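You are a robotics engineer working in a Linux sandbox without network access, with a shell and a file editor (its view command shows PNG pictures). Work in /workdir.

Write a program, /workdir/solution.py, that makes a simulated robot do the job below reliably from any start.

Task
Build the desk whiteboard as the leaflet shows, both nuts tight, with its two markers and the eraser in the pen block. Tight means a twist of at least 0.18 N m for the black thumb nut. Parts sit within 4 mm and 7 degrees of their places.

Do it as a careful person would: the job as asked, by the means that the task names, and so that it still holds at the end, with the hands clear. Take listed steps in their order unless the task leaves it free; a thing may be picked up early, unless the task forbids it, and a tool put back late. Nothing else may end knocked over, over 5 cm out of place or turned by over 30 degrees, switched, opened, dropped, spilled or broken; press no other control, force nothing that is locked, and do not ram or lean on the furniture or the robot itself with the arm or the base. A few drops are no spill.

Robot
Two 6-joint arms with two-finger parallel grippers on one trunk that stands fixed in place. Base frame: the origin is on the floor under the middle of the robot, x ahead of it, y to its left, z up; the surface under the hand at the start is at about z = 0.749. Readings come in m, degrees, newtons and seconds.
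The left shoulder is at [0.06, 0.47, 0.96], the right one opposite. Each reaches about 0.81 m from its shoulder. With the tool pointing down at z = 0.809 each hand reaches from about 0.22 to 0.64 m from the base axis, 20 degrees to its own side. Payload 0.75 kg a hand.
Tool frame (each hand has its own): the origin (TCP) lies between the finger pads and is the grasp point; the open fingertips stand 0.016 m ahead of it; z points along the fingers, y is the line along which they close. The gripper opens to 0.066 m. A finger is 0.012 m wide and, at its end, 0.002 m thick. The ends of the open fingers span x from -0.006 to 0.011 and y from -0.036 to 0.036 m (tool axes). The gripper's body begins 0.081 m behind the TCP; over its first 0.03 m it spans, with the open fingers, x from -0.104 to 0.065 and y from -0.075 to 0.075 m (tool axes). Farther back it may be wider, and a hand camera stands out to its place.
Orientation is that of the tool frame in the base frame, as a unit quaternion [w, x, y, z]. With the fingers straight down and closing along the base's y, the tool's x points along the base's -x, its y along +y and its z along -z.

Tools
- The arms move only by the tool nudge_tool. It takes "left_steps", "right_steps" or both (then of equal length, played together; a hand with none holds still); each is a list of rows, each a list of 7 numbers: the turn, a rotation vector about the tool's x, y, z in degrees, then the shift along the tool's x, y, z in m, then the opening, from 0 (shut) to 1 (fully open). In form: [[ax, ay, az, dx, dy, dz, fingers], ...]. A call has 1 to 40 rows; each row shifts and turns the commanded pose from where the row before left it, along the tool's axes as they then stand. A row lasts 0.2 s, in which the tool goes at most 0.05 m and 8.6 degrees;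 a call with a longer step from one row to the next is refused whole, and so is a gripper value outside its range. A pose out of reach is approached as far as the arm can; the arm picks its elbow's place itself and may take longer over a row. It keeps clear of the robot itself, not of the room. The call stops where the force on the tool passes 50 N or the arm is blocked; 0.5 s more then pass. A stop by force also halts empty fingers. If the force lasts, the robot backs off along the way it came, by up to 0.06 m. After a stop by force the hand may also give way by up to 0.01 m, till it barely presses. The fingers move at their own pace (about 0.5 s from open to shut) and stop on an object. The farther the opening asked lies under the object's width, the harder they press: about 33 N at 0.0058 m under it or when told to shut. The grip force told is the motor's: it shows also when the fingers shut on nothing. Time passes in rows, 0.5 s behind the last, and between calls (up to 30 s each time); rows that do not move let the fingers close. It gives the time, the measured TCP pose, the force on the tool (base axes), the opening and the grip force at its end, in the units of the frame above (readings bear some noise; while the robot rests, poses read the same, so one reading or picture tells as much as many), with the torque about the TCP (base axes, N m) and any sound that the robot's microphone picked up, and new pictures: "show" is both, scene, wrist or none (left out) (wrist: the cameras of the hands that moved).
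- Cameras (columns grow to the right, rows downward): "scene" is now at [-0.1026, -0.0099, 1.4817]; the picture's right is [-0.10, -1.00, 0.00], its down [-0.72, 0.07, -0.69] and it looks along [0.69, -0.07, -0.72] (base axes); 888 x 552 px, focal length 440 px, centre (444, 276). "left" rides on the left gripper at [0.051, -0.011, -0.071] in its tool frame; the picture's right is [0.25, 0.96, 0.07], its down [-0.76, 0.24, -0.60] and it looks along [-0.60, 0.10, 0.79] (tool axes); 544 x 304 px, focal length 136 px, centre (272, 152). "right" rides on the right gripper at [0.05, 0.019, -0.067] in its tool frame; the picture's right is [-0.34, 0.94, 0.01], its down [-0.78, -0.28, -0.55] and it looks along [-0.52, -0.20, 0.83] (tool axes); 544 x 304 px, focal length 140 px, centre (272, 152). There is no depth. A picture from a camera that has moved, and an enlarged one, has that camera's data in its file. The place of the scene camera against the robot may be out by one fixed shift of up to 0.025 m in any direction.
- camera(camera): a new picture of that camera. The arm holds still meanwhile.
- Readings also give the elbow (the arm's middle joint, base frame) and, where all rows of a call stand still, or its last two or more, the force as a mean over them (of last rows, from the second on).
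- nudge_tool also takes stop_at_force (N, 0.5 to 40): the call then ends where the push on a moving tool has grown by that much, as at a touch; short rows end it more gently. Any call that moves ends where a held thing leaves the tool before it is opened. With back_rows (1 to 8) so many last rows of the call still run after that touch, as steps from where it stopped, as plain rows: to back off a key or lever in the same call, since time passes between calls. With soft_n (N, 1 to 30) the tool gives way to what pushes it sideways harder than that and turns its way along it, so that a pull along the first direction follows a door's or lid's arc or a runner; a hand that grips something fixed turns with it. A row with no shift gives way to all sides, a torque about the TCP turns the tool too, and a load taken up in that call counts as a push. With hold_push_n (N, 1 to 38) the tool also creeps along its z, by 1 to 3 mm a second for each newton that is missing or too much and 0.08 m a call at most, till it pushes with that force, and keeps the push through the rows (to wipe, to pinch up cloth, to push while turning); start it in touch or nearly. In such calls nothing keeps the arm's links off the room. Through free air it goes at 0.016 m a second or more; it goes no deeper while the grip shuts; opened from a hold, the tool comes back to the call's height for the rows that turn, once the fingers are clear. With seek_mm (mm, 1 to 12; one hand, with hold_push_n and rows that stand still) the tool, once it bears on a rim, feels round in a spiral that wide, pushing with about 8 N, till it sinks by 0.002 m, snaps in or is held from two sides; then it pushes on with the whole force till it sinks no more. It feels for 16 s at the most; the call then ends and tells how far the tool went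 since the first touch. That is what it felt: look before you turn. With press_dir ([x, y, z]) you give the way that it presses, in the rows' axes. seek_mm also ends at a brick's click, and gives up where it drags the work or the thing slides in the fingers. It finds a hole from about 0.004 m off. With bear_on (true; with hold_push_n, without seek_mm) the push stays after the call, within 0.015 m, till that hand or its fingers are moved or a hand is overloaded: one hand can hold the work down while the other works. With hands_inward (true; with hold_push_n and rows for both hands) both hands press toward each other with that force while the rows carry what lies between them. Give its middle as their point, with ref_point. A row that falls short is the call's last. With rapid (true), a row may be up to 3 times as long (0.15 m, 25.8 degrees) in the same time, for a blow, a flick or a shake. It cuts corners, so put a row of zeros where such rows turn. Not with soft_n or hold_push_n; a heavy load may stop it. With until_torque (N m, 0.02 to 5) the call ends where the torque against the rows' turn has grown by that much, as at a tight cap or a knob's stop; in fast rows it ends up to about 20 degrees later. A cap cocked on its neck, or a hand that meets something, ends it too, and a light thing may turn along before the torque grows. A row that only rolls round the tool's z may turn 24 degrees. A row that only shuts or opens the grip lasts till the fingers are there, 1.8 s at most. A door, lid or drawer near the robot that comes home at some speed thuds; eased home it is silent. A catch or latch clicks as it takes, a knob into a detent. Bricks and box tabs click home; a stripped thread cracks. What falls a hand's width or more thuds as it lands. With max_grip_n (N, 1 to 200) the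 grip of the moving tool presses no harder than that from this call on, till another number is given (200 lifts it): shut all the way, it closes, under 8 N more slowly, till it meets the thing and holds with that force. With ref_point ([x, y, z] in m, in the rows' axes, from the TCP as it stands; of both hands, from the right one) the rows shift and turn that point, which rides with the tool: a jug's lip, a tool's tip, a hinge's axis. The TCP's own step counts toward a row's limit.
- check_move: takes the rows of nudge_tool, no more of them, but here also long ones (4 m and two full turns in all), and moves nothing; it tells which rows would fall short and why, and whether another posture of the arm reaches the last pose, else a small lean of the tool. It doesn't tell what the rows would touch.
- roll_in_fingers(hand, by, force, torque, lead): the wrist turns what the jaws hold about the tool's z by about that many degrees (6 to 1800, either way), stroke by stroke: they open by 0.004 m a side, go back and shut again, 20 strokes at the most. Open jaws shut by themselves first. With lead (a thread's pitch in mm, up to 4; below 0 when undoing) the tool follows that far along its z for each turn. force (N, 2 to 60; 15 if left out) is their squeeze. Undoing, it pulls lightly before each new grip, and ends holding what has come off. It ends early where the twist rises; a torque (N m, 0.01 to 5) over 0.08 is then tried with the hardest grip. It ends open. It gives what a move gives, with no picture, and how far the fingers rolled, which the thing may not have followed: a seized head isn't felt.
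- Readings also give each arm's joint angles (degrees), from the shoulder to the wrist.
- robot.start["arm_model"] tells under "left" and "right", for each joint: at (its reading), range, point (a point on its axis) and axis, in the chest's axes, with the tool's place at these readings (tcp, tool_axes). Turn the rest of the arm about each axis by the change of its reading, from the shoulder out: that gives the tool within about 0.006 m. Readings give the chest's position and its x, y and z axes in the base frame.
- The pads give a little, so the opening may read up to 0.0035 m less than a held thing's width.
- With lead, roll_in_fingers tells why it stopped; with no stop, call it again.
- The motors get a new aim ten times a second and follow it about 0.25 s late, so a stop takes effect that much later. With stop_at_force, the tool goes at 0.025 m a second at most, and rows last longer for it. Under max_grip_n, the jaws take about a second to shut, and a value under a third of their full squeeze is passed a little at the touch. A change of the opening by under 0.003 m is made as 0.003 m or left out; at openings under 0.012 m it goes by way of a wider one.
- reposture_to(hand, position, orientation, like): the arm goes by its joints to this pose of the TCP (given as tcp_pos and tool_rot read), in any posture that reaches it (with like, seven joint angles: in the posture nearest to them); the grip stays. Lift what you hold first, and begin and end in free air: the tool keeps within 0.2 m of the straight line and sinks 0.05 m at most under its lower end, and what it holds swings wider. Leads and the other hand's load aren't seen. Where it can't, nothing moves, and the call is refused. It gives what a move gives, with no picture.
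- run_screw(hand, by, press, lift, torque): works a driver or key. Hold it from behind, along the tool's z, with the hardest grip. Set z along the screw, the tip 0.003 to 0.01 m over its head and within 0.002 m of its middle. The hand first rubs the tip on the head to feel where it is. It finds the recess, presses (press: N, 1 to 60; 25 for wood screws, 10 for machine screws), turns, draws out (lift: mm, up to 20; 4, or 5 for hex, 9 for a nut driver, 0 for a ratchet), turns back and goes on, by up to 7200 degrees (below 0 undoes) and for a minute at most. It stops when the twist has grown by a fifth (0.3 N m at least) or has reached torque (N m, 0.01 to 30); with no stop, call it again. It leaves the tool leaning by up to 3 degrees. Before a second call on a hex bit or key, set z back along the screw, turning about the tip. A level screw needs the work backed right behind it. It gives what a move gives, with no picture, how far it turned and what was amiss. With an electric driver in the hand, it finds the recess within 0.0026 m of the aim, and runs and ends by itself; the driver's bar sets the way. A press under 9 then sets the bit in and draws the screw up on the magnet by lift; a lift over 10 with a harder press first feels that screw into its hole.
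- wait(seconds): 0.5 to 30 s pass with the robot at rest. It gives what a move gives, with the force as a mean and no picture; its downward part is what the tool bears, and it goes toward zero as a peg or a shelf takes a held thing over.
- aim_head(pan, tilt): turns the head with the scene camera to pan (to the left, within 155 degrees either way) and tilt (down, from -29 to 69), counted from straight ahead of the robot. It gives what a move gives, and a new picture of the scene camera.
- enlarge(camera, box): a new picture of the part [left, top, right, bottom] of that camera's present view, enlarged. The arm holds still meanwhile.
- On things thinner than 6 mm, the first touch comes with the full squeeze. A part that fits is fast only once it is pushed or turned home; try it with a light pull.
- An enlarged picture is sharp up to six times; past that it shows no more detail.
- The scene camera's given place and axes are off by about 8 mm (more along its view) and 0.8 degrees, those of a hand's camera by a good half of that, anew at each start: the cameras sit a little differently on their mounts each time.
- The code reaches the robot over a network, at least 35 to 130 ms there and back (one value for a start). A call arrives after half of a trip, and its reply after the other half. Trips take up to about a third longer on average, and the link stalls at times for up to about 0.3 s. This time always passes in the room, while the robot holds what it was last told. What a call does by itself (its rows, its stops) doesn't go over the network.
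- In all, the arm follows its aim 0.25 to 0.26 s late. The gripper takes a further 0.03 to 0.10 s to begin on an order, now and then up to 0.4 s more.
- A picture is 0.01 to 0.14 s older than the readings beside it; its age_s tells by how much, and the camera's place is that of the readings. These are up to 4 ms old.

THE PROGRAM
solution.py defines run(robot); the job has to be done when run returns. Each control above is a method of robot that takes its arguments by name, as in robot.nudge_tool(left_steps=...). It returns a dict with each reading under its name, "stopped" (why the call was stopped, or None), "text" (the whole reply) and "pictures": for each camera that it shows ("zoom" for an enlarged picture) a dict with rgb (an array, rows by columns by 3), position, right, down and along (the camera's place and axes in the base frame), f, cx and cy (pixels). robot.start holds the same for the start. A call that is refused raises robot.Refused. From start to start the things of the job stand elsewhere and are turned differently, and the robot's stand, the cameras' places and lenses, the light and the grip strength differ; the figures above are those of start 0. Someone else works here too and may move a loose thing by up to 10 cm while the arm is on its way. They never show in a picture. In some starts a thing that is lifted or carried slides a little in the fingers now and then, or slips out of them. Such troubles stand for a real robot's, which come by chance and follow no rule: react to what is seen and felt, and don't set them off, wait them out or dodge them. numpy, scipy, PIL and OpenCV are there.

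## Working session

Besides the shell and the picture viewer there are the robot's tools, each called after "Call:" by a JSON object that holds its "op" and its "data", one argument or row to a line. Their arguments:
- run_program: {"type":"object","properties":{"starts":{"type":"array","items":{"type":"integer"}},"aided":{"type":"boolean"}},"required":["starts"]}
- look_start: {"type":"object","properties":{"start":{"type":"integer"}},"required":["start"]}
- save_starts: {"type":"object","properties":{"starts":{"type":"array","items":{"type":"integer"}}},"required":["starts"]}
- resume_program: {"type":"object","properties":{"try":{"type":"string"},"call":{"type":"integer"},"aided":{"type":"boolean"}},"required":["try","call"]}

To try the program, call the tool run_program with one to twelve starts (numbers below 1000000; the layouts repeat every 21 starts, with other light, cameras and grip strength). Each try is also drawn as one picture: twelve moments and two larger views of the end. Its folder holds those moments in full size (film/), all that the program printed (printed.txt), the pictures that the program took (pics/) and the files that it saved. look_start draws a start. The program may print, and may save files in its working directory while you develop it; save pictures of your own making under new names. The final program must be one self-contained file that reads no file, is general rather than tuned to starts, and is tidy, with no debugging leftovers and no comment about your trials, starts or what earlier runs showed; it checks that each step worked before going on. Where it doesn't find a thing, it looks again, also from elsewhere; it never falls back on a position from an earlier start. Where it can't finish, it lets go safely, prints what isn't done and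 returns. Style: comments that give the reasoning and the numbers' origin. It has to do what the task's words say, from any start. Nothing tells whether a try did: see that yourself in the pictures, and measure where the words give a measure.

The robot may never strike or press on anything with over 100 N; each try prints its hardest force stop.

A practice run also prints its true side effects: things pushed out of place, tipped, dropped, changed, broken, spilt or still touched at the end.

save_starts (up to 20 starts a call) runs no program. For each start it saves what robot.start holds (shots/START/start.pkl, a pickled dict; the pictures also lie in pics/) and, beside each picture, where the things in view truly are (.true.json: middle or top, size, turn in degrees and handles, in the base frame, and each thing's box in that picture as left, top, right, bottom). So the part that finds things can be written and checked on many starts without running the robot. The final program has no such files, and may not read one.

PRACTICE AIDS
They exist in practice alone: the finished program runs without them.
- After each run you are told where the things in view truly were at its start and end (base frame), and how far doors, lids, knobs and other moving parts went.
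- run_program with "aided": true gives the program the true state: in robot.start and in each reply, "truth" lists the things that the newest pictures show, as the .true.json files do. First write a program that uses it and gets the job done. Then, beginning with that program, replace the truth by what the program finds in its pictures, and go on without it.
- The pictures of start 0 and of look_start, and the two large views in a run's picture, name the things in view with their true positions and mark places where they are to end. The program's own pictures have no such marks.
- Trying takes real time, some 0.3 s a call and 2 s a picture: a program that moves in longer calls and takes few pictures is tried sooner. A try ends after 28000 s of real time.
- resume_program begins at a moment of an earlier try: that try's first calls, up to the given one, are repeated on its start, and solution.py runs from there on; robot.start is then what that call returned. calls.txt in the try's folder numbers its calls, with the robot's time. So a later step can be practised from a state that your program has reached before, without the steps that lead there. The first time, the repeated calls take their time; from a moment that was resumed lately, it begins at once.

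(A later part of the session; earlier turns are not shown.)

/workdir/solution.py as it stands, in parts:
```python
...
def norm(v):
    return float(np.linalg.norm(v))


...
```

Call:
{"op": "run_program", "data": {
  "starts": [172,177,178,183,184,175,188,170,179,185]
}}

```text
start 172: the program ran to its end; ended at 1813 s after 1306 calls; force stops 0; side effects: none; picture: runs/045_start172/film.png
truly, at the start (base frame, m): grooved post middle [0.466, 0.411, 0.858], turned -92.0 degrees; grooved post middle [0.391, 0.428, 0.858], turned -84.0 degrees; cross rail middle [0.387, 0.364, 0.772], turned -169.0 degrees; cork strip middle [0.435, -0.145, 0.773], turned -174.0 degrees; cross rail middle [0.379, 0.319, 0.772], turned -169.0 degrees; white panel middle [0.442, -0.205, 0.805], turned 173.0 degrees; top bar middle [0.4, 0.282, 0.772], turned -169.0 degrees; yellow sign middle [0.388, -0.098, 0.773], turned -82.0 degrees; pen block middle [0.315, 0.1, 0.77], turned 92.0 degrees; slim blue marker middle [0.317, 0.419, 0.812], turned -157.0 degrees; slim red marker middle [0.258, 0.413, 0.812], turned 164.0 degrees; green eraser middle [0.277, -0.186, 0.769], turned -142.0 degrees; black thumb nut middle [0.25, 0.042, 0.755], turned -61.0 degrees; black thumb nut middle [0.513, -0.072, 0.764], turned 87.0 degrees; framing board middle [0.408, 0.104, 0.766], turned -84.0 degrees; memo board foot middle [0.463, 0.11, 0.776], turned -84.0 degrees
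truly, at the end (base frame, m): grooved post middle [0.483, 0.224, 0.873], turned 95.0 degrees; grooved post middle [0.508, 0.003, 0.873], turned -86.0 degrees; cross rail middle [0.496, 0.114, 0.847], turned -84.0 degrees; cork strip middle [0.495, 0.113, 0.825], turned 96.0 degrees; cross rail middle [0.495, 0.113, 0.802], turned -84.0 degrees; white panel middle [0.496, 0.114, 0.902], turned -84.0 degrees; top bar middle [0.496, 0.113, 0.957], turned 96.0 degrees; yellow sign middle [0.495, 0.113, 0.97], turned -84.0 degrees; pen block middle [0.43, 0.106, 0.784], turned -84.0 degrees; slim blue marker middle [0.425, 0.158, 0.827], turned -33.0 degrees; slim red marker middle [0.429, 0.121, 0.827], turned -25.0 degrees; green eraser middle [0.435, 0.07, 0.801], turned 96.0 degrees; black thumb nut middle [0.483, 0.227, 0.969], turned 125.0 degrees; black thumb nut middle [0.508, 0.0, 0.969], turned -118.0 degrees; small whiteboard middle [0.543, 0.662, 0.752], turned -81.0 degrees
The nut is down; its last strokes read up to 0.35 N m.
The nut is down; its last strokes read up to 0.41 N m.
The whiteboard is built.

start 177: the program ran to its end; ended at 2082 s after 1465 calls; force stops 0; side effects: none; picture: runs/045_start177/film.png
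truly, at the start (base frame, m): grooved post middle [0.498, 0.289, 0.861], turned 98.0 degrees; grooved post middle [0.419, 0.282, 0.861], turned -175.0 degrees; cross rail middle [0.393, 0.219, 0.769], turned 9.0 degrees; cork strip middle [0.47, -0.324, 0.77], turned -160.0 degrees; cross rail middle [0.409, 0.172, 0.769], turned -175.0 degrees; white panel middle [0.459, -0.395, 0.805], turned -175.0 degrees; top bar middle [0.413, 0.123, 0.768], turned -175.0 degrees; pen block middle [0.377, -0.083, 0.766], turned -87.0 degrees; slim blue marker middle [0.276, 0.27, 0.812], turned -56.0 degrees; slim red marker middle [0.34, 0.276, 0.812], turned -145.0 degrees; green eraser middle [0.279, -0.136, 0.768], turned 71.0 degrees; black thumb nut middle [0.327, -0.16, 0.76], turned -120.0 degrees; black thumb nut middle [0.6, -0.215, 0.76], turned 44.0 degrees; framing board middle [0.43, -0.065, 0.762], turned -85.0 degrees; memo board foot middle [0.489, -0.06, 0.773], turned -85.0 degrees
truly, at the end (base frame, m): grooved post middle [0.534, -0.175, 0.877], turned -88.0 degrees; grooved post middle [0.513, 0.062, 0.877], turned 93.0 degrees; cross rail middle [0.523, -0.057, 0.849], turned 95.0 degrees; cork strip middle [0.524, -0.057, 0.825], turned 95.0 degrees; cross rail middle [0.524, -0.057, 0.801], turned -85.0 degrees; white panel middle [0.523, -0.056, 0.908], turned -85.0 degrees; top bar middle [0.524, -0.056, 0.967], turned 95.0 degrees; yellow sign middle [0.524, -0.056, 0.981], turned -85.0 degrees; pen block middle [0.453, -0.063, 0.782], turned -85.0 degrees; slim blue marker middle [0.449, -0.008, 0.828], turned -108.0 degrees; slim red marker middle [0.452, -0.048, 0.828], turned 174.0 degrees; green eraser middle [0.457, -0.102, 0.8],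 turned -85.0 degrees; black thumb nut middle [0.534, -0.178, 0.98], turned 164.0 degrees; black thumb nut middle [0.513, 0.065, 0.98], turned -153.0 degrees; small whiteboard middle [0.558, 0.5, 0.747], turned -77.0 degrees; plus key middle [0.509, 0.732, 0.76], slid to -0.0 (shut 0.0, open 0.002)
truly, parts that move: plus key slides from 0 (shut) to 2 (open) mm: -0 at the start, -0 to -0 on the way, -0 at the end; minus key slides from 0 (shut) to 2 (open) mm: -0 at the start, -0 to -0 on the way, -0 at the end; equals key slides from 0 (shut) to 2 (open) mm: -0 at the start, -0 to -0 on the way, -0 at the end
Setback: the right wrist does not turn over
Setback: the cork is not to be made out in the fingers
Setback: the right wrist does not turn over
The nut is down; its last strokes read up to 0.48 N m.
The nut is down; its last strokes read up to 0.68 N m.
The whiteboard is built.

start 178: the program ran to its end; ended at 2028 s after 1379 calls; force stops 0; side effects: none; picture: runs/045_start178/film.png
truly, at the start (base frame, m): grooved post middle [0.567, 0.329, 0.864], turned -7.0 degrees; grooved post middle [0.466, 0.336, 0.864], turned -169.0 degrees; cross rail middle [0.459, 0.303, 0.774], turned 179.0 degrees; cork strip middle [0.413, -0.244, 0.778], turned 174.0 degrees; cross rail middle [0.464, 0.244, 0.777], turned 167.0 degrees; white panel middle [0.423, -0.302, 0.811], turned -169.0 degrees; top bar middle [0.464, 0.177, 0.776], turned 179.0 degrees; yellow sign middle [0.343, -0.123, 0.778], turned -126.0 degrees; pen block middle [0.338, 0.044, 0.774], turned 74.0 degrees; slim blue marker middle [0.416, 0.344, 0.818], turned 104.0 degrees; slim red marker middle [0.355, 0.35, 0.818], turned 43.0 degrees; green eraser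 middle [0.246, -0.221, 0.768], turned 90.0 degrees; black thumb nut middle [0.399, -0.022, 0.768], turned 175.0 degrees; black thumb nut middle [0.263, -0.053, 0.76], turned 170.0 degrees; framing board middle [0.439, 0.009, 0.77], turned -96.0 degrees; memo board foot middle [0.496, 0.004, 0.781], turned -96.0 degrees
truly, at the end (base frame, m): grooved post middle [0.541, 0.114, 0.879], turned 83.0 degrees; grooved post middle [0.52, -0.112, 0.879], turned -98.0 degrees; cross rail middle [0.531, 0.001, 0.854], turned 85.0 degrees; cork strip middle [0.531, 0.001, 0.83], turned -95.0 degrees; cross rail middle [0.531, 0.001, 0.807], turned -95.0 degrees; white panel middle [0.531, 0.001, 0.91], turned -95.0 degrees; top bar middle [0.531, 0.001, 0.966], turned 85.0 degrees; yellow sign middle [0.531, 0.001, 0.979], turned -95.0 degrees; pen block middle [0.464, 0.007, 0.789], turned -95.0 degrees; slim blue marker middle [0.469, 0.06, 0.833], turned -160.0 degrees; slim red marker middle [0.466, 0.023, 0.833], turned 165.0 degrees; green eraser middle [0.461, -0.03, 0.806], turned -96.0 degrees; black thumb nut middle [0.541, 0.117, 0.978], turned 76.0 degrees; black thumb nut middle [0.52, -0.114, 0.978], turned -67.0 degrees
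truly, parts that move: plus key slides from 0 (shut) to 2 (open) mm: -0 at the start, -0 to -0 on the way, -0 at the end
The nut is down; its last strokes read up to 0.48 N m.
The nut is down; its last strokes read up to 0.45 N m.
The whiteboard is built.

start 183: the program ran to its end; ended at 2300 s after 1506 calls; force stops 0; side effects: none; picture: runs/045_start183/film.png
truly, at the start (base frame, m): grooved post middle [0.547, 0.4, 0.857], turned -87.0 degrees; grooved post middle [0.446, 0.401, 0.857], turned -169.0 degrees; cross rail middle [0.432, 0.339, 0.769], turned -172.0 degrees; cork strip middle [0.499, -0.196, 0.769], turned -175.0 degrees; cross rail middle [0.451, 0.278, 0.769], turned 8.0 degrees; white panel middle [0.504, -0.258, 0.802], turned -175.0 degrees; top bar middle [0.45, 0.234, 0.768], turned -171.0 degrees; yellow sign middle [0.408, -0.167, 0.77], turned -154.0 degrees; pen block middle [0.369, 0.101, 0.766], turned -78.0 degrees; slim blue marker middle [0.333, 0.383, 0.81], turned -91.0 degrees; slim red marker middle [0.395, 0.388, 0.81], turned 119.0 degrees; green eraser middle [0.428, -0.103, 0.768], turned 30.0 degrees; black thumb nut middle [0.534, -0.229, 0.76], turned 81.0 degrees; black thumb nut middle [0.426, 0.163, 0.76], turned 83.0 degrees; framing board middle [0.478, 0.06, 0.762], turned -85.0 degrees; memo board foot middle [0.535, 0.065, 0.772], turned -85.0 degrees
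truly, at the end (base frame, m): grooved post middle [0.56, 0.181, 0.872], turned 92.0 degrees; grooved post middle [0.577, -0.047, 0.872], turned -88.0 degrees; cross rail middle [0.568, 0.067, 0.799], turned -85.0 degrees; cork strip middle [0.568, 0.067, 0.822], turned -85.0 degrees; cross rail middle [0.568, 0.067, 0.846], turned -85.0 degrees; white panel middle [0.568, 0.068, 0.902], turned 95.0 degrees; top bar middle [0.568, 0.067, 0.959], turned 94.0 degrees; yellow sign middle [0.568, 0.067, 0.972], turned -86.0 degrees; pen block middle [0.501, 0.062, 0.781], turned -86.0 degrees; slim blue marker middle [0.497, 0.114, 0.825], turned -164.0 degrees; slim red marker middle [0.5, 0.076, 0.825], turned 98.0 degrees; green eraser middle [0.504, 0.024, 0.798], turned 94.0 degrees; black thumb nut middle [0.578, -0.05, 0.972], turned -138.0 degrees; black thumb nut middle [0.559, 0.184, 0.972], turned 157.0 degrees
truly, parts that move: plus key slides from 0 (shut) to 2 (open) mm: -0 at the start, -0 to -0 on the way, -0 at the end
The nut is down; its last strokes read up to 0.46 N m.
Setback: the right arm was stopped: stopped in row 8 (right hand): the held thing left the tool; the commanded pose is now the measured one
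The nut is down; its last strokes read up to 0.34 N m.
The whiteboard is built.

start 184: the program ran to its end; ended at 2123 s after 1529 calls; force stops 0; side effects: none; picture: runs/045_start184/film.png
truly, at the start (base frame, m): grooved post middle [0.462, 0.439, 0.862], turned -82.0 degrees; grooved post middle [0.416, 0.427, 0.862], turned -174.0 degrees; cross rail middle [0.39, 0.36, 0.775], turned -171.0 degrees; cork strip middle [0.462, -0.158, 0.775], turned -174.0 degrees; cross rail middle [0.408, 0.321, 0.775], turned -174.0 degrees; white panel middle [0.469, -0.219, 0.808], turned 7.0 degrees; top bar middle [0.403, 0.281, 0.774], turned -179.0 degrees; yellow sign middle [0.365, -0.107, 0.776], turned -66.0 degrees; pen block middle [0.289, 0.112, 0.772], turned 120.0 degrees; slim blue marker middle [0.34, 0.419, 0.815], turned 137.0 degrees; slim red marker middle [0.279, 0.412, 0.815], turned -75.0 degrees; green eraser middle [0.451, -0.124, 0.774], turned -158.0 degrees; black thumb nut middle [0.366, -0.256, 0.766], turned -86.0 degrees; framing board middle [0.434, 0.096, 0.768], turned -84.0 degrees; memo board foot middle [0.49, 0.102, 0.778], turned -84.0 degrees
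truly, at the end (base frame, m): grooved post middle [0.536, -0.007, 0.877], turned -86.0 degrees; grooved post middle [0.511, 0.219, 0.877], turned 94.0 degrees; cross rail middle [0.523, 0.106, 0.805], turned -84.0 degrees; cork strip middle [0.523, 0.106, 0.828], turned -84.0 degrees; cross rail middle [0.523, 0.106, 0.851], turned -84.0 degrees; white panel middle [0.523, 0.106, 0.907], turned 97.0 degrees; top bar middle [0.524, 0.107, 0.963], turned 96.0 degrees; yellow sign middle [0.524, 0.107, 0.977], turned -84.0 degrees; pen block middle [0.456, 0.099, 0.787], turned -84.0 degrees; slim blue marker middle [0.45, 0.152, 0.83], turned -111.0 degrees; slim red marker middle [0.454, 0.114, 0.83], turned 85.0 degrees; green eraser middle [0.46, 0.061, 0.804], turned -83.0 degrees; black thumb nut middle [0.536, -0.01, 0.976], turned 107.0 degrees; black thumb nut middle [0.51, 0.222, 0.976], turned 82.0 degrees; small whiteboard middle [0.536, 0.668, 0.754], turned -138.0 degrees
The nut is down; its last strokes read up to 0.35 N m.
Setback: the fingers are off the nut
The nut is down; its last strokes read up to 0.48 N m.
Setback: the eraser is no longer where it was
The whiteboard is built.

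start 175: the program ran to its end; ended at 2471 s after 1586 calls; force stops 0; side effects: none; picture: runs/045_start175/film.png
truly, at the start (base frame, m): grooved post middle [0.581, 0.335, 0.853], turned 107.0 degrees; grooved post middle [0.508, 0.357, 0.853], turned -176.0 degrees; cross rail middle [0.492, 0.299, 0.765], turned -176.0 degrees; cork strip middle [0.532, -0.217, 0.766], turned -177.0 degrees; cross rail middle [0.485, 0.258, 0.765], turned -169.0 degrees; white panel middle [0.53, -0.296, 0.799], turned 23.0 degrees; top bar middle [0.492, 0.203, 0.764], turned -167.0 degrees; yellow sign middle [0.399, -0.147, 0.77], turned 94.0 degrees; pen block middle [0.381, 0.024, 0.762], turned 111.0 degrees; slim blue marker middle [0.432, 0.352, 0.806], turned 46.0 degrees; slim red marker middle [0.37, 0.348, 0.806], turned 144.0 degrees; green eraser middle [0.694, -0.182, 0.761], turned -39.0 degrees; black thumb nut middle [0.495, -0.183, 0.756], turned 102.0 degrees; black thumb nut middle [0.435, -0.139, 0.756], turned 177.0 degrees; framing board middle [0.51, 0.023, 0.758], turned -86.0 degrees; memo board foot middle [0.567, 0.026, 0.769], turned -86.0 degrees
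truly, at the end (base frame, m): grooved post middle [0.613, -0.084, 0.868], turned -88.0 degrees; grooved post middle [0.595, 0.144, 0.868], turned 92.0 degrees; cross rail middle [0.604, 0.03, 0.842], turned -85.0 degrees; cork strip middle [0.604, 0.03, 0.819], turned -85.0 degrees; cross rail middle [0.604, 0.03, 0.795], turned 95.0 degrees; white panel middle [0.604, 0.03, 0.899], turned 95.0 degrees; top bar middle [0.603, 0.03, 0.955], turned 95.0 degrees; yellow sign middle [0.603, 0.03, 0.969], turned 95.0 degrees; pen block middle [0.536, 0.024, 0.777], turned -86.0 degrees; slim blue marker middle [0.532, 0.077, 0.821], turned 118.0 degrees; slim red marker middle [0.535, 0.039, 0.821], turned 114.0 degrees; green eraser middle [0.54, -0.013, 0.795], turned -86.0 degrees; black thumb nut middle [0.595, 0.147, 0.968], turned 169.0 degrees; black thumb nut middle [0.613, -0.087, 0.968], turned 63.0 degrees
truly, parts that move: plus key slides from 0 (shut) to 2 (open) mm: -0 at the start, -0 to -0 on the way, -0 at the end; top desk drawer slides from 0 (shut) to 340 (open) mm: 49.2 at the start, 49.2 to 49.2 on the way, 49.2 at the end
Setback: the left hand is caught on something
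The nut is down; its last strokes read up to 0.31 N m.
The nut is down; its last strokes read up to 0.38 N m.
Setback: no grip on the eraser leads to its place
The whiteboard is built.

start 188: the program ran to its end; ended at 2395 s after 1571 calls; force stops 0; side effects: none; picture: runs/045_start188/film.png
truly, at the start (base frame, m): grooved post middle [0.599, 0.396, 0.869], turned 2.0 degrees; grooved post middle [0.521, 0.393, 0.869], turned -176.0 degrees; cross rail middle [0.515, 0.315, 0.778], turned -176.0 degrees; cork strip middle [0.515, -0.225, 0.779], turned -160.0 degrees; cross rail middle [0.506, 0.284, 0.778], turned -177.0 degrees; white panel middle [0.531, -0.28, 0.813], turned -177.0 degrees; top bar middle [0.499, 0.232, 0.777], turned -180.0 degrees; yellow sign middle [0.327, -0.086, 0.758], turned 50.0 degrees; pen block middle [0.4, 0.076, 0.775], turned 79.0 degrees; slim blue marker middle [0.378, 0.387, 0.82], turned 69.0 degrees; slim red marker middle [0.442, 0.39, 0.82], turned 37.0 degrees; green eraser middle [0.451, -0.065, 0.777], turned 11.0 degrees; black thumb nut middle [0.539, -0.34, 0.76], turned 45.0 degrees; black thumb nut middle [0.425, -0.177, 0.769], turned 41.0 degrees; framing board middle [0.517, 0.049, 0.771], turned -87.0 degrees; memo board foot middle [0.575, 0.052, 0.782], turned -87.0 degrees
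truly, at the end (base frame, m): grooved post middle [0.61, 0.17, 0.884], turned 88.0 degrees; grooved post middle [0.61, -0.067, 0.884], turned -92.0 degrees; cross rail middle [0.61, 0.052, 0.809], turned -90.0 degrees; cork strip middle [0.61, 0.051, 0.833], turned 90.0 degrees; cross rail middle [0.61, 0.051, 0.857], turned 90.0 degrees; white panel middle [0.61, 0.051, 0.916], turned 90.0 degrees; top bar middle [0.61, 0.052, 0.974], turned 90.0 degrees; yellow sign middle [0.61, 0.052, 0.988], turned 90.0 degrees; pen block middle [0.541, 0.051, 0.791], turned -90.0 degrees; slim blue marker middle [0.541, 0.106, 0.836], turned 126.0 degrees; slim red marker middle [0.541, 0.067, 0.836], turned -22.0 degrees; green eraser middle [0.54, 0.013, 0.808], turned 90.0 degrees; black thumb nut middle [0.61, -0.07, 0.987], turned -103.0 degrees; black thumb nut middle [0.61, 0.173, 0.987], turned 77.0 degrees
truly, parts that move: top desk drawer slides from 0 (shut) to 340 (open) mm: 0 at the start, 0 to 0 on the way, 0 at the end
The nut is down; its last strokes read up to 0.40 N m.
The nut is down; its last strokes read up to 0.57 N m.
The whiteboard is built.

start 170: the program ran to its end; ended at 2267 s after 1467 calls; force stops 0; side effects: none; picture: runs/045_start170/film.png
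truly, at the start (base frame, m): grooved post middle [0.506, 0.294, 0.86], turned -172.0 degrees; grooved post middle [0.45, 0.27, 0.86], turned 179.0 degrees; cross rail middle [0.433, 0.228, 0.772], turned -173.0 degrees; cork strip middle [0.448, -0.3, 0.772], turned -179.0 degrees; cross rail middle [0.437, 0.189, 0.772], turned 10.0 degrees; white panel middle [0.449, -0.362, 0.806], turned 160.0 degrees; top bar middle [0.447, 0.142, 0.771], turned -165.0 degrees; yellow sign middle [0.308, -0.135, 0.761], turned -5.0 degrees; pen block middle [0.315, 0.012, 0.769], turned -70.0 degrees; slim blue marker middle [0.315, 0.292, 0.813], turned 53.0 degrees; slim red marker middle [0.378, 0.293, 0.813], turned 145.0 degrees; green eraser middle [0.366, -0.392, 0.771], turned -174.0 degrees; black thumb nut middle [0.382, -0.158, 0.763], turned 69.0 degrees; black thumb nut middle [0.511, -0.245, 0.763], turned -31.0 degrees; framing board middle [0.442, -0.041, 0.765], turned -89.0 degrees; memo board foot middle [0.5, -0.04, 0.776], turned -89.0 degrees
truly, at the end (base frame, m): grooved post middle [0.537, -0.154, 0.875], turned -91.0 degrees; grooved post middle [0.531, 0.076, 0.875], turned 89.0 degrees; cross rail middle [0.534, -0.039, 0.802], turned -88.0 degrees; cork strip middle [0.534, -0.038, 0.826], turned 92.0 degrees; cross rail middle [0.534, -0.039, 0.849], turned -88.0 degrees; white panel middle [0.534, -0.038, 0.906], turned -88.0 degrees; top bar middle [0.534, -0.038, 0.963], turned 91.0 degrees; yellow sign middle [0.534, -0.038, 0.976], turned 92.0 degrees; pen block middle [0.466, -0.04, 0.784], turned -88.0 degrees; slim blue marker middle [0.465, 0.013, 0.828], turned -8.0 degrees; slim red marker middle [0.466, -0.025, 0.828], turned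 98.0 degrees; green eraser middle [0.467, -0.079, 0.801], turned -89.0 degrees; black thumb nut middle [0.537, -0.156, 0.976], turned 100.0 degrees; black thumb nut middle [0.531, 0.079, 0.976], turned 87.0 degrees; small whiteboard middle [0.595, 0.503, 0.751], turned -108.0 degrees; plus key middle [0.503, 0.762, 0.763], slid to -0.0 (shut 0.0, open 0.002)
truly, parts that move: plus key slides from 0 (shut) to 2 (open) mm: -0 at the start, -0 to -0 on the way, -0 at the end; minus key slides from 0 (shut) to 2 (open) mm: -0 at the start, -0 to -0 on the way, -0 at the end
The nut is down; its last strokes read up to 0.51 N m.
The nut is down; its last strokes read up to 0.61 N m.
The whiteboard is built.

start 179: the program ran to its end; ended at 2338 s after 1609 calls; force stops 0; side effects: none; picture: runs/045_start179/film.png
truly, at the start (base frame, m): grooved post middle [0.527, 0.322, 0.86], turned 1.0 degrees; grooved post middle [0.448, 0.316, 0.86], turned -176.0 degrees; cross rail middle [0.434, 0.271, 0.769], turned -176.0 degrees; cork strip middle [0.475, -0.296, 0.769], turned -176.0 degrees; cross rail middle [0.439, 0.217, 0.769], turned 1.0 degrees; white panel middle [0.48, -0.36, 0.804], turned 4.0 degrees; top bar middle [0.441, 0.144, 0.768], turned -176.0 degrees; yellow sign middle [0.379, 0.018, 0.77], turned 94.0 degrees; pen block middle [0.422, -0.053, 0.766], turned -86.0 degrees; slim blue marker middle [0.369, 0.31, 0.811], turned -12.0 degrees; slim red marker middle [0.305, 0.305, 0.811], turned 130.0 degrees; green eraser middle [0.335, -0.067, 0.768], turned -178.0 degrees; black thumb nut middle [0.338, -0.337, 0.76], turned -132.0 degrees; black thumb nut middle [0.64, -0.221, 0.753], turned 138.0 degrees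; framing board middle [0.455, -0.03, 0.762], turned -86.0 degrees; memo board foot middle [0.514, -0.025, 0.773], turned -86.0 degrees
truly, at the end (base frame, m): grooved post middle [0.543, 0.094, 0.876], turned 91.0 degrees; grooved post middle [0.559, -0.143, 0.876], turned -89.0 degrees; cross rail middle [0.551, -0.024, 0.849], turned -86.0 degrees; cork strip middle [0.551, -0.024, 0.825], turned -86.0 degrees; cross rail middle [0.551, -0.025, 0.801], turned 94.0 degrees; white panel middle [0.551, -0.024, 0.908], turned -86.0 degrees; top bar middle [0.551, -0.024, 0.966], turned 94.0 degrees; yellow sign middle [0.551, -0.025, 0.98], turned 94.0 degrees; pen block middle [0.481, -0.028, 0.782], turned -86.0 degrees; slim blue marker middle [0.478, 0.027, 0.827], turned 81.0 degrees; slim red marker middle [0.481, -0.012, 0.827], turned 90.0 degrees; green eraser middle [0.484, -0.067, 0.8], turned 94.0 degrees; black thumb nut middle [0.543, 0.097, 0.979], turned 172.0 degrees; black thumb nut middle [0.559, -0.146, 0.979], turned 30.0 degrees; plus key middle [0.457, 0.745, 0.759], slid to -0.0 (shut 0.0, open 0.002); minus key middle [0.481, 0.753, 0.759], slid to -0.0 (shut 0.0, open 0.002)
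truly, parts that move: plus key slides from 0 (shut) to 2 (open) mm: -0 at the start, -0 to -0 on the way, -0 at the end; minus key slides from 0 (shut) to 2 (open) mm: -0 at the start, -0 to -0 on the way, -0 at the end; top desk drawer slides from 0 (shut) to 340 (open) mm: 0 at the start, 0 to 0 on the way, 0 at the end
Setback: what takes the rail has moved
Setback: what takes the rail has moved
The nut is down; its last strokes read up to 0.50 N m.
The nut is down; its last strokes read up to 0.61 N m.
The whiteboard is built.

start 185: the program ran to its end; ended at 2353 s after 1572 calls; force stops 0; side effects: none; picture: runs/045_start185/film.png
truly, at the start (base frame, m): grooved post middle [0.575, 0.244, 0.854], turned 180.0 degrees; grooved post middle [0.5, 0.244, 0.854], turned 1.0 degrees; cross rail middle [0.464, 0.177, 0.767], turned -4.0 degrees; cork strip middle [0.461, -0.336, 0.767], turned 166.0 degrees; cross rail middle [0.48, 0.141, 0.767], turned 180.0 degrees; white panel middle [0.48, -0.402, 0.8], turned 180.0 degrees; top bar middle [0.46, 0.079, 0.766], turned -176.0 degrees; yellow sign middle [0.45, -0.282, 0.768], turned 160.0 degrees; pen block middle [0.394, -0.049, 0.764], turned -91.0 degrees; slim blue marker middle [0.362, 0.244, 0.807], turned -11.0 degrees; slim red marker middle [0.424, 0.244, 0.807], turned -80.0 degrees; green eraser middle [0.619, -0.37, 0.766], turned 82.0 degrees; black thumb nut middle [0.639, -0.209, 0.753], turned -62.0 degrees; framing board middle [0.48, -0.086, 0.76], turned -90.0 degrees; memo board foot middle [0.537, -0.086, 0.771], turned -90.0 degrees
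truly, at the end (base frame, m): grooved post middle [0.571, -0.199, 0.869], turned -92.0 degrees; grooved post middle [0.572, 0.027, 0.869], turned 88.0 degrees; cross rail middle [0.572, -0.086, 0.797], turned 90.0 degrees; cork strip middle [0.572, -0.086, 0.82], turned 90.0 degrees; cross rail middle [0.572, -0.086, 0.843], turned -90.0 degrees; white panel middle [0.571, -0.086, 0.899], turned -90.0 degrees; top bar middle [0.571, -0.086, 0.955], turned 90.0 degrees; yellow sign middle [0.571, -0.086, 0.968], turned -90.0 degrees; pen block middle [0.505, -0.086, 0.779], turned -90.0 degrees; slim blue marker middle [0.505, -0.033, 0.823], turned -88.0 degrees; slim red marker middle [0.505, -0.071, 0.823], turned 128.0 degrees; green eraser middle [0.506, -0.123, 0.796], turned 90.0 degrees; black thumb nut middle [0.571, -0.202, 0.968], turned 17.0 degrees; black thumb nut middle [0.572, 0.03, 0.968], turned -121.0 degrees
truly, parts that move: plus key slides from 0 (shut) to 2 (open) mm: -0 at the start, -0 to -0 on the way, -0 at the end; minus key slides from 0 (shut) to 2 (open) mm: -0 at the start, -0 to -0 on the way, -0 at the end; equals key slides from 0 (shut) to 2 (open) mm: -0 at the start, -0 to -0 on the way, -0 at the end; top desk drawer slides from 0 (shut) to 340 (open) mm: 42.6 at the start, 42.6 to 42.6 on the way, 42.6 at the end
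Setback: the nut can't be put in as it is held
The nut is down; its last strokes read up to 0.46 N m.
The nut is down; its last strokes read up to 0.47 N m.
Setback: the red marker can't be put in as it is held
Setback: the red marker can't be put in as it is held
The whiteboard is built.
```

```bash
cd /workdir && ls runs/045_start183 && cat > /tmp/chk.py <<'E'
import numpy as np
# post,post,rail,cork,rail,panel,bar,sign,block,blue,red,eraser,nut,nut : true end middles (mm) and turns
D={172:([483,224,873,508,3,873,496,114,847,495,113,825,495,113,802,496,114,902,496,113,957,495,113,970,430,106,784,425,158,827,429,121,827,435,70,801,483,227,969,508,0,969],[95,-86,-84,96,-84,-84,96,-84,-84,96]),
177:([534,-175,877,513,62,877,523,-57,849,524,-57,825,524,-57,801,523,-56,908,524,-56,967,524,-56,981,453,-63,782,449,-8,828,452,-48,828,457,-102,800,534,-178,980,513,65,980],[-88,93,95,95,-85,-85,95,-85,-85,-85]),
178:([541,114,879,520,-112,879,531,1,854,531,1,830,531,1,807,531,1,910,531,1,966,531,1,979,464,7,789,469,60,833,466,23,833,461,-30,806,541,117,978,520,-114,978],[83,-98,85,-95,-95,-95,85,-95,-95,-96]),
183:([560,181,872,577,-47,872,568,67,799,568,67,822,568,67,846,568,68,902,568,67,959,568,67,972,501,62,781,497,114,825,500,76,825,504,24,798,578,-50,972,559,184,972],[92,-88,-85,-85,-85,95,94,-86,-86,94]),
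184:([536,-7,877,511,219,877,523,106,805,523,106,828,523,106,851,523,106,907,524,107,963,524,107,977,456,99,787,450,152,830,454,114,830,460,61,804,536,-10,976,510,222,976],[-86,94,-84,-84,-84,97,96,-84,-84,-83]),
175:([613,-84,868,595,144,868,604,30,842,604,30,819,604,30,795,604,30,899,603,30,955,603,30,969,536,24,777,532,77,821,535,39,821,540,-13,795,595,147,968,613,-87,968],[-88,92,-85,-85,95,95,95,95,-86,-86]),
188:([610,170,884,610,-67,884,610,52,809,610,51,833,610,51,857,610,51,916,610,52,974,610,52,988,541,51,791,541,106,836,541,67,836,540,13,808,610,-70,987,610,173,987],[88,-92,-90,90,90,90,90,90,-90,90]),
170:([537,-154,875,531,76,875,534,-39,802,534,-38,826,534,-39,849,534,-38,906,534,-38,963,534,-38,976,466,-40,784,465,13,828,466,-25,828,467,-79,801,537,-156,976,531,79,976],[-91,89,-88,92,-88,-88,91,92,-88,-89]),
179:([543,94,876,559,-143,876,551,-24,849,551,-24,825,551,-25,801,551,-24,908,551,-24,966,551,-25,980,481,-28,782,478,27,827,481,-12,827,484,-67,800,543,97,979,559,-146,979],[91,-89,-86,-86,94,-86,94,94,-86,94]),
185:([571,-199,869,572,27,869,572,-86,797,572,-86,820,572,-86,843,571,-86,899,571,-86,955,571,-86,968,505,-86,779,505,-33,823,505,-71,823,506,-123,796,571,-202,968,572,30,968],[-92,88,90,90,-90,-90,90,-90,-90,90])}
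L=[]
for n,(p,a) in D.items():
    P=np.array(p,float).reshape(-1,3)
    for i,j,k in ((0,1,1),(12,13,1),(2,4,2)):
        if P[i,k]<P[j,k]: P[[i,j]]=P[[j,i]]
    y=P[12]-P[13]+P[0]-P[1];s=np.linalg.norm(P[12]-P[13])/246;y/=np.linalg.norm(y);R=np.array([[y[1],-y[0],0],y,[0,0,1]])
    L.append((P-P[[2,3,4]].mean(0))@R.T/s);yaw=np.degrees(np.arctan2(y[1],y[0]))
    print(n,'scale %.3f'%s,'worst turn %.1f'%np.abs((np.array(a)-yaw+90)%180-90).max())
L=np.array(L);M=np.median(L,0);print(np.round(M,1));print('worst offset from the common pattern, mm',np.round(np.linalg.norm(L-M,axis=2).max(1),1))
E
python3 /tmp/chk.py; grep -n "left the tool" runs/045_*/calls.txt | cut -c1-220; cmp solution.py bak/solution_tidy_045.py && echo same
```

```text
calls.txt
film
film.png
pics
printed.txt
solution.py
172 scale 0.928 worst turn 2.4
177 scale 0.991 worst turn 3.0
178 scale 0.943 worst turn 2.7
183 scale 0.954 worst turn 2.5
184 scale 0.949 worst turn 2.4
175 scale 0.954 worst turn 2.5
188 scale 0.988 worst turn 2.0
170 scale 0.956 worst turn 2.5
179 scale 0.990 worst turn 2.8
185 scale 0.943 worst turn 1.7
[[-1.000e-01  1.199e+02  5.170e+01]
 [ 1.000e-01 -1.198e+02  5.170e+01]
 [ 0.000e+00  0.000e+00  2.430e+01]
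 [ 0.000e+00  0.000e+00  0.000e+00]
 [ 0.000e+00  0.000e+00 -2.440e+01]
 [ 0.000e+00  2.000e-01  8.380e+01]
 [ 0.000e+00  2.000e-01  1.430e+02]
 [ 0.000e+00  0.000e+00  1.570e+02]
 [-7.100e+01  1.000e-01 -4.350e+01]
 [-7.080e+01  5.590e+01  2.700e+00]
 [-7.080e+01  1.600e+01  2.700e+00]
 [-7.060e+01 -3.950e+01 -2.540e+01]
 [ 0.000e+00  1.231e+02  1.564e+02]
 [-1.000e-01 -1.229e+02  1.564e+02]]
worst offset from the common pattern, mm [1.1 1.1 0.9 1.2 1.6 1.2 1.5 1.1 1.7 1.1]
same
```

View /workdir/runs/045_start183/film.png

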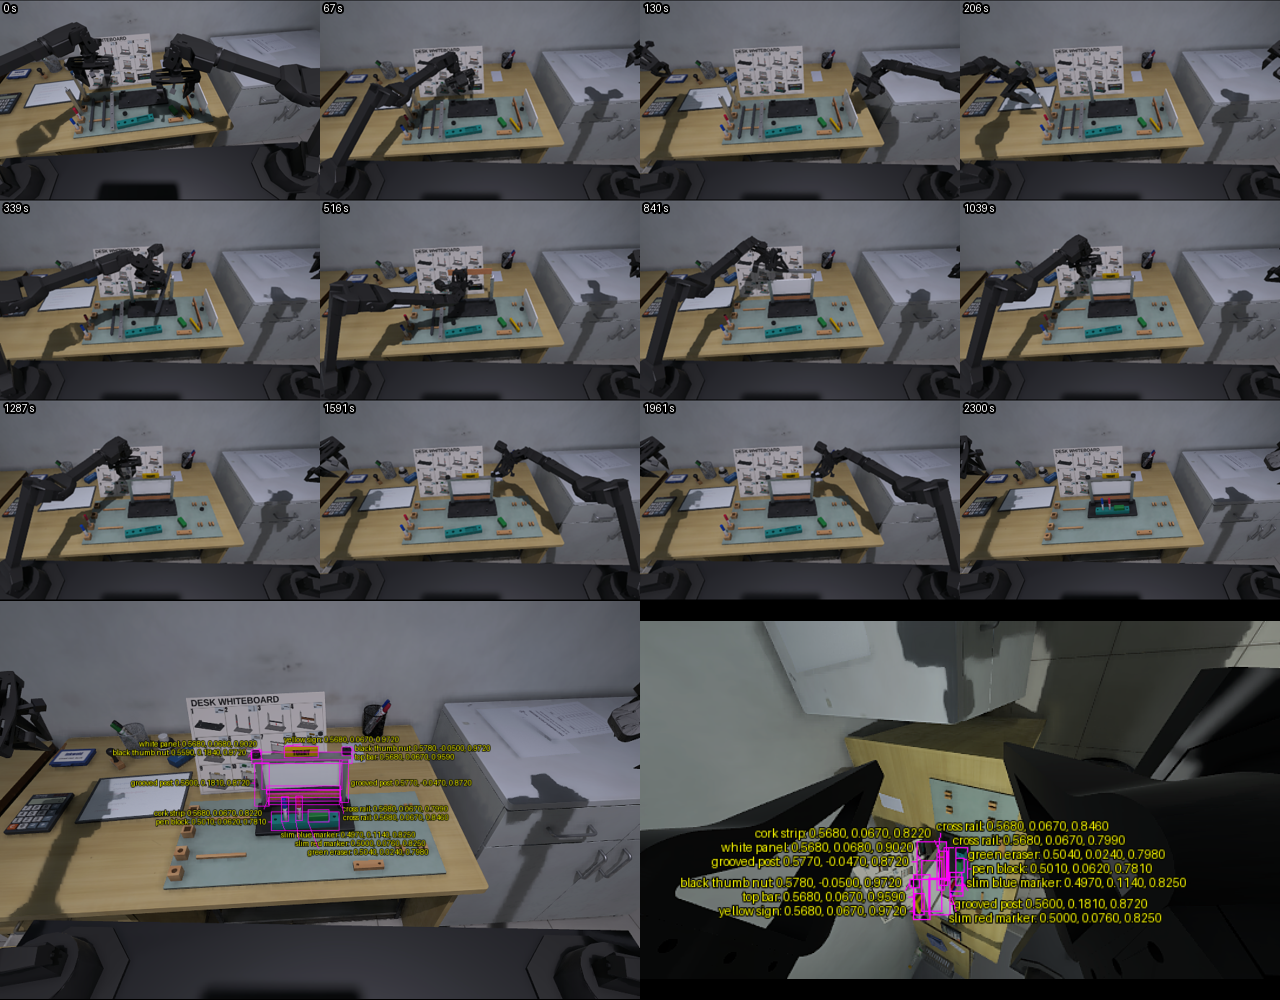

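```bash
cd /workdir && head -5 runs/045_start183/calls.txt | cut -c1-200; grep -il "thud\|stopped" runs/045_*/calls.txt; ls runs/045_start183/pics | wc -l; ls runs/045_start183/pics | head -5; grep -v "#DEV *$" src/j_work.py | sed -n 330,600p
```

```text
1 0.8 s reposture_to
2 2.0 s nudge_tool
3 2.8 s reposture_to
4 3.9 s nudge_tool
5 6.7 s nudge_tool
1332
000_left.json
000_left.png
000_right.json
000_right.png
000_scene.json
                onward = plan.onward(arm, inverse(part.local), arm.gap, True)
                if onward[0] < cost[k] + 3:
                    self.hand_over(plan, arm, *onward[1:])
                    continue
                if cost[k] == np.inf:
                    break
            part.local = part.local @ inverse(plan.grips.turns[k])
            cell.park(arm.twin)
            cell.go(arm, q[k])
            before = back(inverse(part.local), 100)
            self.aim_at_seat(plan.job, arm, 1.5, 2.5)
            # If it has slid on the way, the gripper's body may have no room any more, even with its margin used up.
            slid = norm((back(inverse(part.local), 100) - before)[:3, 3]) > 4
            cost, _, ends = plan.rate_building(arm, inverse(part.local)[None], arm.gap, -2)
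            if not slid or cost[0] < np.inf:
                return self.insert(plan, arm, ends[0] if slid else end[k])
        raise Setback(f"the {part.name} can't be put in as it is held")

    def free_spots(self, part, area, R):
        """A few poses (board's frame, nominal sizes) at which the part rests in that area with room about it."""
        cell, (x0, x1, y0, y1, z) = self.cell, area
        xyz = RANDOM.uniform((x0, y0, z), (x1, y1, z), (1500, 3)) - EZ * (part.shape.corners @ R[2]).min() / cell.scale
        places = poses(xyz, about(2, RANDOM.uniform(-math.pi, math.pi, len(xyz))) @ R)
        T = cell.board.T @ poses(cell.scale * xyz, places[:, :3, :3])
        middles, axes, halves = cell.obstacles(without=[part])
        higher = middles[:, 2] + (np.abs(axes[:, 2]) * halves).sum(1) > cell.spot(0, 0, z + 1)[2]
        room = clearance(placed(T, part.shape.hulls), (middles[higher], axes[higher], halves[higher]), 40)
        # Both arms reach best straight ahead of the robot, at about 0.4 m.
        dislike = np.where(room > 8, 4000 / np.maximum(room, 1) + np.linalg.norm(T[:, :2, 3] - (400, 0), axis=1), np.inf)
        for _ in range(6):
            k = np.argmin(dislike)
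            if dislike[k] < np.inf:
                yield places[k]
            dislike += 100 * (np.linalg.norm(xyz - xyz[k], axis=1) < 50)

    def set_aside(self, part, later=None):
        """Set a part down on a free spot, if possible one from which the plan later is easy."""
        cell, arm, before = self.cell, self.holder(part), part.local
        best = np.inf, None, None
        for area, R, rest, dislike in NUT_SETTINGS if part.recipe is nut_shape else SETTINGS:
            for place in self.free_spots(part, area, R):
                if best[0] < 16:
                    break
                plan = Plan(cell, RestJob(cell, part, [cell.board], place))
                cost = plan.outlook(arm)
                rise = (part.shape.corners @ R[2]).min() - (part.shape.corners @ rest[2]).min()
                T = up(plan.job.seat(0) @ pose(R=R.T @ rest), rise)
                if later and cost < np.inf:
                    part.T = T
                    cost, part.local = cost + min(later.outlook(), 50), before
                best = min(best, (cost + dislike, plan, T), key=lambda option: option[0])
        cost, plan, T = best
        if plan:
            self.bring(plan)
            part.T, part.sways = T, True
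        return bool(plan)

    def unload(self, arm):
        """Set a part down by feel, when it is not known how it sits in the fingers."""
        cell, part = self.cell, arm.load
        spots = [cell.spot(*apply(place, part.shape.middle)[:2], 35) for place in self.free_spots(part, ON_BOARD, LYING)]
        spots.append(cell.spot(-140, 0, 60))
        low = poses(np.repeat(spots, 40, 0), leaning_down(25, 40 * len(spots)))
        reach = norm(part.shape.high - part.shape.low)
        cost, q = rate(arm, np.stack([up(low, reach), up(low, reach / 2), low], 1), OPEN, cell.obstacles())
        if cost.min() == np.inf:
            raise Setback(f"there is no room to set the {part.name} down")
        cell.park(arm.twin)
        cell.go(arm, q[cost.argmin()])
        for height in np.linspace(reach, 0, 2 + int(reach / 12)):
            if arm.lag() < 6:
                arm.follow(arm.line(up(low[cost.argmin()], height), 5))
        self.lose_load(arm)
        arm.relax()
        arm.grip(OPEN)
        self.withdraw(arm)

    def shove(self, plan):
        """Push a lying part with the shut fingertips, if that promises a better grip on it."""
        cell, part, before, options = self.cell, plan.part, plan.part.T, []
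        hull, R, run_up = core(part), leaning_down(60, 1500)[:, None], RANDOM.uniform(12, 30, (1500, 1))
        middle, half = apply(before, hull[:3]), before[:3, hull[3:].argmax()] * hull[3:].max()
        ahead = np.array([0, 0, 20, 10]) - run_up * (0.7, 1, 0, 0)
        for end, side in itertools.product((1, 0, -1), SIDES):
            push = side * unit(np.cross(EZ, half))
            touch = middle + 0.8 * end * half - push * (np.abs(push @ before[:3, :3]) @ hull[3:])
            way = poses(touch + ahead[..., None] * push + np.outer((45, 4, 4, 45), EZ) - R @ PAD, R.repeat(4, 1))
            clear = clearance(hand_boxes(way[:, 1], 0), boxes_of([part])) > 3
            # A rod that is pushed near one end turns about a point a little past its middle.
            move = turned_about(np.eye(4), middle - 0.4 * end * half, rz(side * end * 28 / (1.2 * norm(half))))
            part.T = after = (move if end else pose(25 * push)) @ before
            # The desk ends about where the robot's deck begins.
            later, part.T = plan.outlook() if corners(part)[:, 0].min() > 215 else np.inf, before
            # Where one push is not enough, it has to lead towards the open stretch before the foot.
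            astray = push @ unit(middle - cell.spot(-140, 0, 0))
            later = (min(later, 50) if astray < -0.3 else later) + 3 * astray
            later += 30 * (clearance(placed(up(after, 2), part.shape.hulls), plan.fixed)[0] < -1)
            for arm in cell.arms:
                cost, q = rate(arm, way, 0, plan.fixed)
                cost = np.where(clear, 0.3 * cost + later, np.inf)
                options.append((cost.min(), arm, q[cost.argmin()], way[cost.argmin()], after))
        cost, arm, q, way, after = min(options, key=lambda option: option[0])
        if not cost < plan.outlook():
            return False
        cell.park(arm.twin)
        cell.go(arm, q)
        cell.survey({}, [(arm.camera, None)])
        arm.grip(3)
        for T in way[1:]:
            arm.follow(arm.line(T, 5))
        part.T, part.sways = after, True
        cell.park(arm)
        return True

    def fetch(self, name):
        """The plan for a step, with the loose part that is the easiest to have for it."""
        cell = self.cell
        kind, Kind, mates, place = STEPS[name]
        mates = [self.done[mate].part for mate in mates] or [cell.foot]
        parts = [p for p in cell.parts if p.name == kind and p.parent is cell.board]
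        if self.job:
            parts = [self.job.part]
        if not any(p.found for p in parts):
            seek(cell, parts[0], 10)
        plans = [Plan(cell, Kind(cell, p, mates, place)) for p in parts if p.found]
        if not plans:
            raise Setback(f"the {kind} is not to be found")
        plan = min(plans, key=Plan.outlook) if len(plans) > 1 else plans[0]
        inspect(cell, plan.part)
        return plan

    def build_in(self, plan):
        self.job, job, part = plan.job, plan.job, plan.part
        if job.sideways() < 4:
            # An earlier try has left it on its way in, or in its place after all.
            if job.height() < 3:
                return part.attach(job.bearer())
            job.lift += max(job.depth - job.height(), 0)
        # A nut is too small for two hands at once: it changes hands by way of the board. Other parts do so in need.
        most = 14 if part.recipe is nut_shape else 40
        for _ in range(3):
            extent = np.ptp(corners(part), axis=0)
            awkward = extent[2] < extent.max() / 2 and all(taking.cost > 11 for taking in plan.takings())
            if not (awkward and self.shove(plan) or plan.first_grip()[0] > most and self.set_aside(part, plan)):
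                break
            inspect(self.cell, part)
            most += 8
        return self.bring(plan)

    def settled(self, job):
        """Whether the part is in its place. If it isn't, it counts among the loose ones again."""
        job.part.found = job.part.sways = True
        job.part.attach(job.bearer())
        if not self.sits(job):
            job.part.attach(self.cell.board)
        return job.part.parent is not self.cell.board

    def step(self, name):
        """One try at a step of the leaflet, from where the last try has left it."""
        cell, job = self.cell, self.job
        for arm in cell.arms:
            cell.park(arm)
        if job and not job.part.found and job.sideways() < 25:
            self.settled(job)       # lost on its way in, it may have fallen into its place
        look_again(cell)
        if job is None or job.part.parent is cell.board:
            self.build_in(self.fetch(name))
        elif self.holder(job.part):
            self.bring(Plan(cell, job))
        job = self.job
        if not self.settled(job):
            raise Setback(f"the {job.part.name} is not in its place")
        if isinstance(job, NutJob):
            self.tighten(job)
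        job.part.sways = not isinstance(job, BlockJob)
        self.done[name], self.job = job, None

    def barred(self, part):
        """Whether the finished frame would hide the part, or leave no way to take it up."""
        cell, (x, y, _) = self.cell, apply(inverse(self.cell.foot.T), part.middle)
        if x < FRAME_X or abs(y) < 175:
            return x > FRAME_X
        plan = Plan(cell, RestJob(cell, part, [cell.board], np.eye(4)))
        gone = [part] + [p for p in cell.parts if p.name in ("post", "rail", "cork", "panel")]
        frame = placed(cell.foot.T, cell.scale * spans((FRAME_X - 13, FRAME_X + 13, -136, 136, 0, POST_TOP + 40)))
        plan.fixed = joined([cell.obstacles(without=gone), frame])
        return not plan.takings()

    def clear_the_back(self):
        """Fetch what lies behind the foot, while the way to it is still open."""
        for part in self.cell.parts:
            if self.holder(part):
                self.set_aside(part)
            # What can't be fetched in three tries may still be had later, with fewer parts in the way.
            elif part.found and self.fetches[part] < 3 and self.barred(part):
                self.fetches[part] += 1
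                inspect(self.cell, part)
                self.set_aside(part)

    def lose_load(self, arm):
        if arm.load.parent is arm.hand:
            arm.load.attach(self.cell.board)
            arm.load.found = False
        arm.load = None

    def withdraw(self, arm):
        """Take the hand along its way out, if it has one; tells whether it came free."""
        way_out, arm.way_out = arm.way_out, None
        try:
            if way_out is not None:
                arm.follow(arm.line(way_out))
            if arm.lag() < 10:
                return True
        except Stopped:
            pass
        arm.relax()
        return False

    def recover(self):
        """After a setback: get the hands into free air. A hand keeps its part, unless that is stuck fast."""
        cell = self.cell
        cell.read_arms()
        for arm in cell.arms:
            if arm.load and (arm.gap < EMPTY or arm.load.parent is not arm.hand):
                self.lose_load(arm)
        for arm in sorted(cell.arms, key=lambda arm: bool(arm.load)):
            if arm.lost_track or arm.lag() > 10:
                arm.relax()
            if arm.load and (self.withdraw(arm) or clearance(boxes_of([arm.load]), boxes_of(cell.resting()))[0] > 0):
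                arm.grip(0)
                continue
            if arm.load:
                self.lose_load(arm)
                arm.way_out = back(arm.hand.T)
            if arm.gap > arm.opening + 0.5:
                arm.grip(arm.gap + SNUG)
            self.withdraw(arm)
            cell.park(arm)

    def change_grip(self):
        """What has failed twice since it was taken up is set down, to be taken anew."""
        self.failures += 1
        for arm in self.cell.arms:
            if arm.load and self.failures > 1 and not (self.failures < 4 and self.set_aside(arm.load)):
                self.unload(arm)

    def clear_hands(self):
        self.recover()
        for arm in self.cell.arms:
            if arm.load and not self.set_aside(arm.load):
                self.unload(arm)
            self.cell.park(arm)

    def persist(self, action, tries=10):
        troubles = (Setback, self.cell.robot.Refused)
        for n in range(tries):
            try:
                if n:
                    self.recover()
                    self.change_grip()
                return action()
            except troubles as trouble:
                print("Setback:", trouble)
                if n == tries - 1:
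                    raise
```

```bash
cd /workdir && grep -n -B22 -A6 "caught on something" solution.py
```

```text
1370-
1371-    # Moving.
1372-
1373-    def obstacles(self, arm=None, without=()):
1374-        """All that stands in an arm's way; with arm None, the other arm is left out."""
1375-        sets = [placed(np.eye(4), TRUNK)]
1376-        if self.board.found:
1377-            sets += [boxes_of([b for b in self.resting() if b not in without]), placed(self.board.T, surroundings(self.scale))]
1378-            sets += [placed(T, part.shape.hulls) for part in self.parts if part not in without for T in part.haunts]
1379-        else:
1380-            sets.append(placed(np.eye(4), spans((200, 1200, -1200, 1200, 0, 1000))))      # no part stands higher
1381-        if arm:
1382-            other = arm.twin
1383-            sets.append(arm_boxes(other.root, other.q, other.gap, other.load if other.load not in without else None, 4))
1384-        return joined(sets)
1385-
1386-    def go(self, arm, goal, margin=28.0, pace=0.85):
1387-        """Free travel to a posture. Close to its ends the way may be as narrow as they are."""
1388-        if arm.lost_track:
1389-            arm.relax()
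1390-        elif arm.lag() > 14:
1391-            arm.lost_track = True
1392:            raise Setback(f"the {arm.name} hand is caught on something")
1393-        arm.refresh()
1394-        arm.root, arm.way_out = arm.base, None
1395-        arm.place_hand()
1396-        start, fixed = arm.planned, self.obstacles(arm)
1397-        gap = arm.gap if arm.load else max(arm.gap, arm.opening)
1398-
```

```bash
cd /workdir && cmp solution.py runs/045_start183/solution.py && echo "solution.py is the file that ran"; for d in runs/045_*; do echo "$d: $(grep -c Setback $d/printed.txt) setbacks, $(ls $d/pics/*.png | wc -l) pics"; done; cat show.py; ls runs/045_start183/pics | sed -n '600,612p'; cat runs/045_start183/pics/$(ls runs/045_start183/pics | grep json | sed -n 300p) | head -c 600
```

```text
solution.py is the file that ran
runs/045_start170: 0 setbacks, 654 pics
runs/045_start172: 0 setbacks, 610 pics
runs/045_start175: 2 setbacks, 694 pics
runs/045_start177: 3 setbacks, 674 pics
runs/045_start178: 0 setbacks, 634 pics
runs/045_start179: 2 setbacks, 750 pics
runs/045_start183: 1 setbacks, 666 pics
runs/045_start184: 2 setbacks, 726 pics
runs/045_start185: 3 setbacks, 704 pics
runs/045_start188: 0 setbacks, 690 pics
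import sys,cv2,glob,os,numpy as np
sys.path.insert(0,'/workdir/src');from plot import grid
# show.py COLS WIDTH pattern[@x0,y0,x1,y1] ...
n,w=int(sys.argv[1]),int(sys.argv[2]);I=[]
for a in sys.argv[3:]:
    a,_,c=a.partition('@')
    for f in sorted(glob.glob(a if a[0] in '/v' else '/workdir/runs/'+a)):
        if f.endswith('json'): continue
        i=cv2.imread(f)
        if c: x0,y0,x1,y1=map(int,c.split(','));i=i[y0:y1,x0:x1]
        if f.endswith('png'): i=(255*(i/255.)**.7).astype(np.uint8)
        I.append(cv2.resize(i,(w,int(w*i.shape[0]/i.shape[1])),interpolation=cv2.INTER_AREA if w<i.shape[1] else cv2.INTER_CUBIC))
if os.path.exists('/workdir/v/p.png'): os.remove('/workdir/v/p.png')
grid(I,n,'/workdir/v/p.png')
1556_zoom.png
1557_zoom.json
1557_zoom.png
155_zoom.json
155_zoom.png
1566_zoom.json
1566_zoom.png
1567_zoom.json
1567_zoom.png
1568_zoom.json
1568_zoom.png
1570_zoom.json
1570_zoom.png
{"position": [0.4401, 0.0186, 0.9248], "right": [-0.6829, 0.7294, -0.0405], "down": [0.3132, 0.3425, 0.8857], "along": [0.6599, 0.5921, -0.4624], "f": 651.0, "cx": 194.2, "cy": 561.5, "age_s": 0.043}
```

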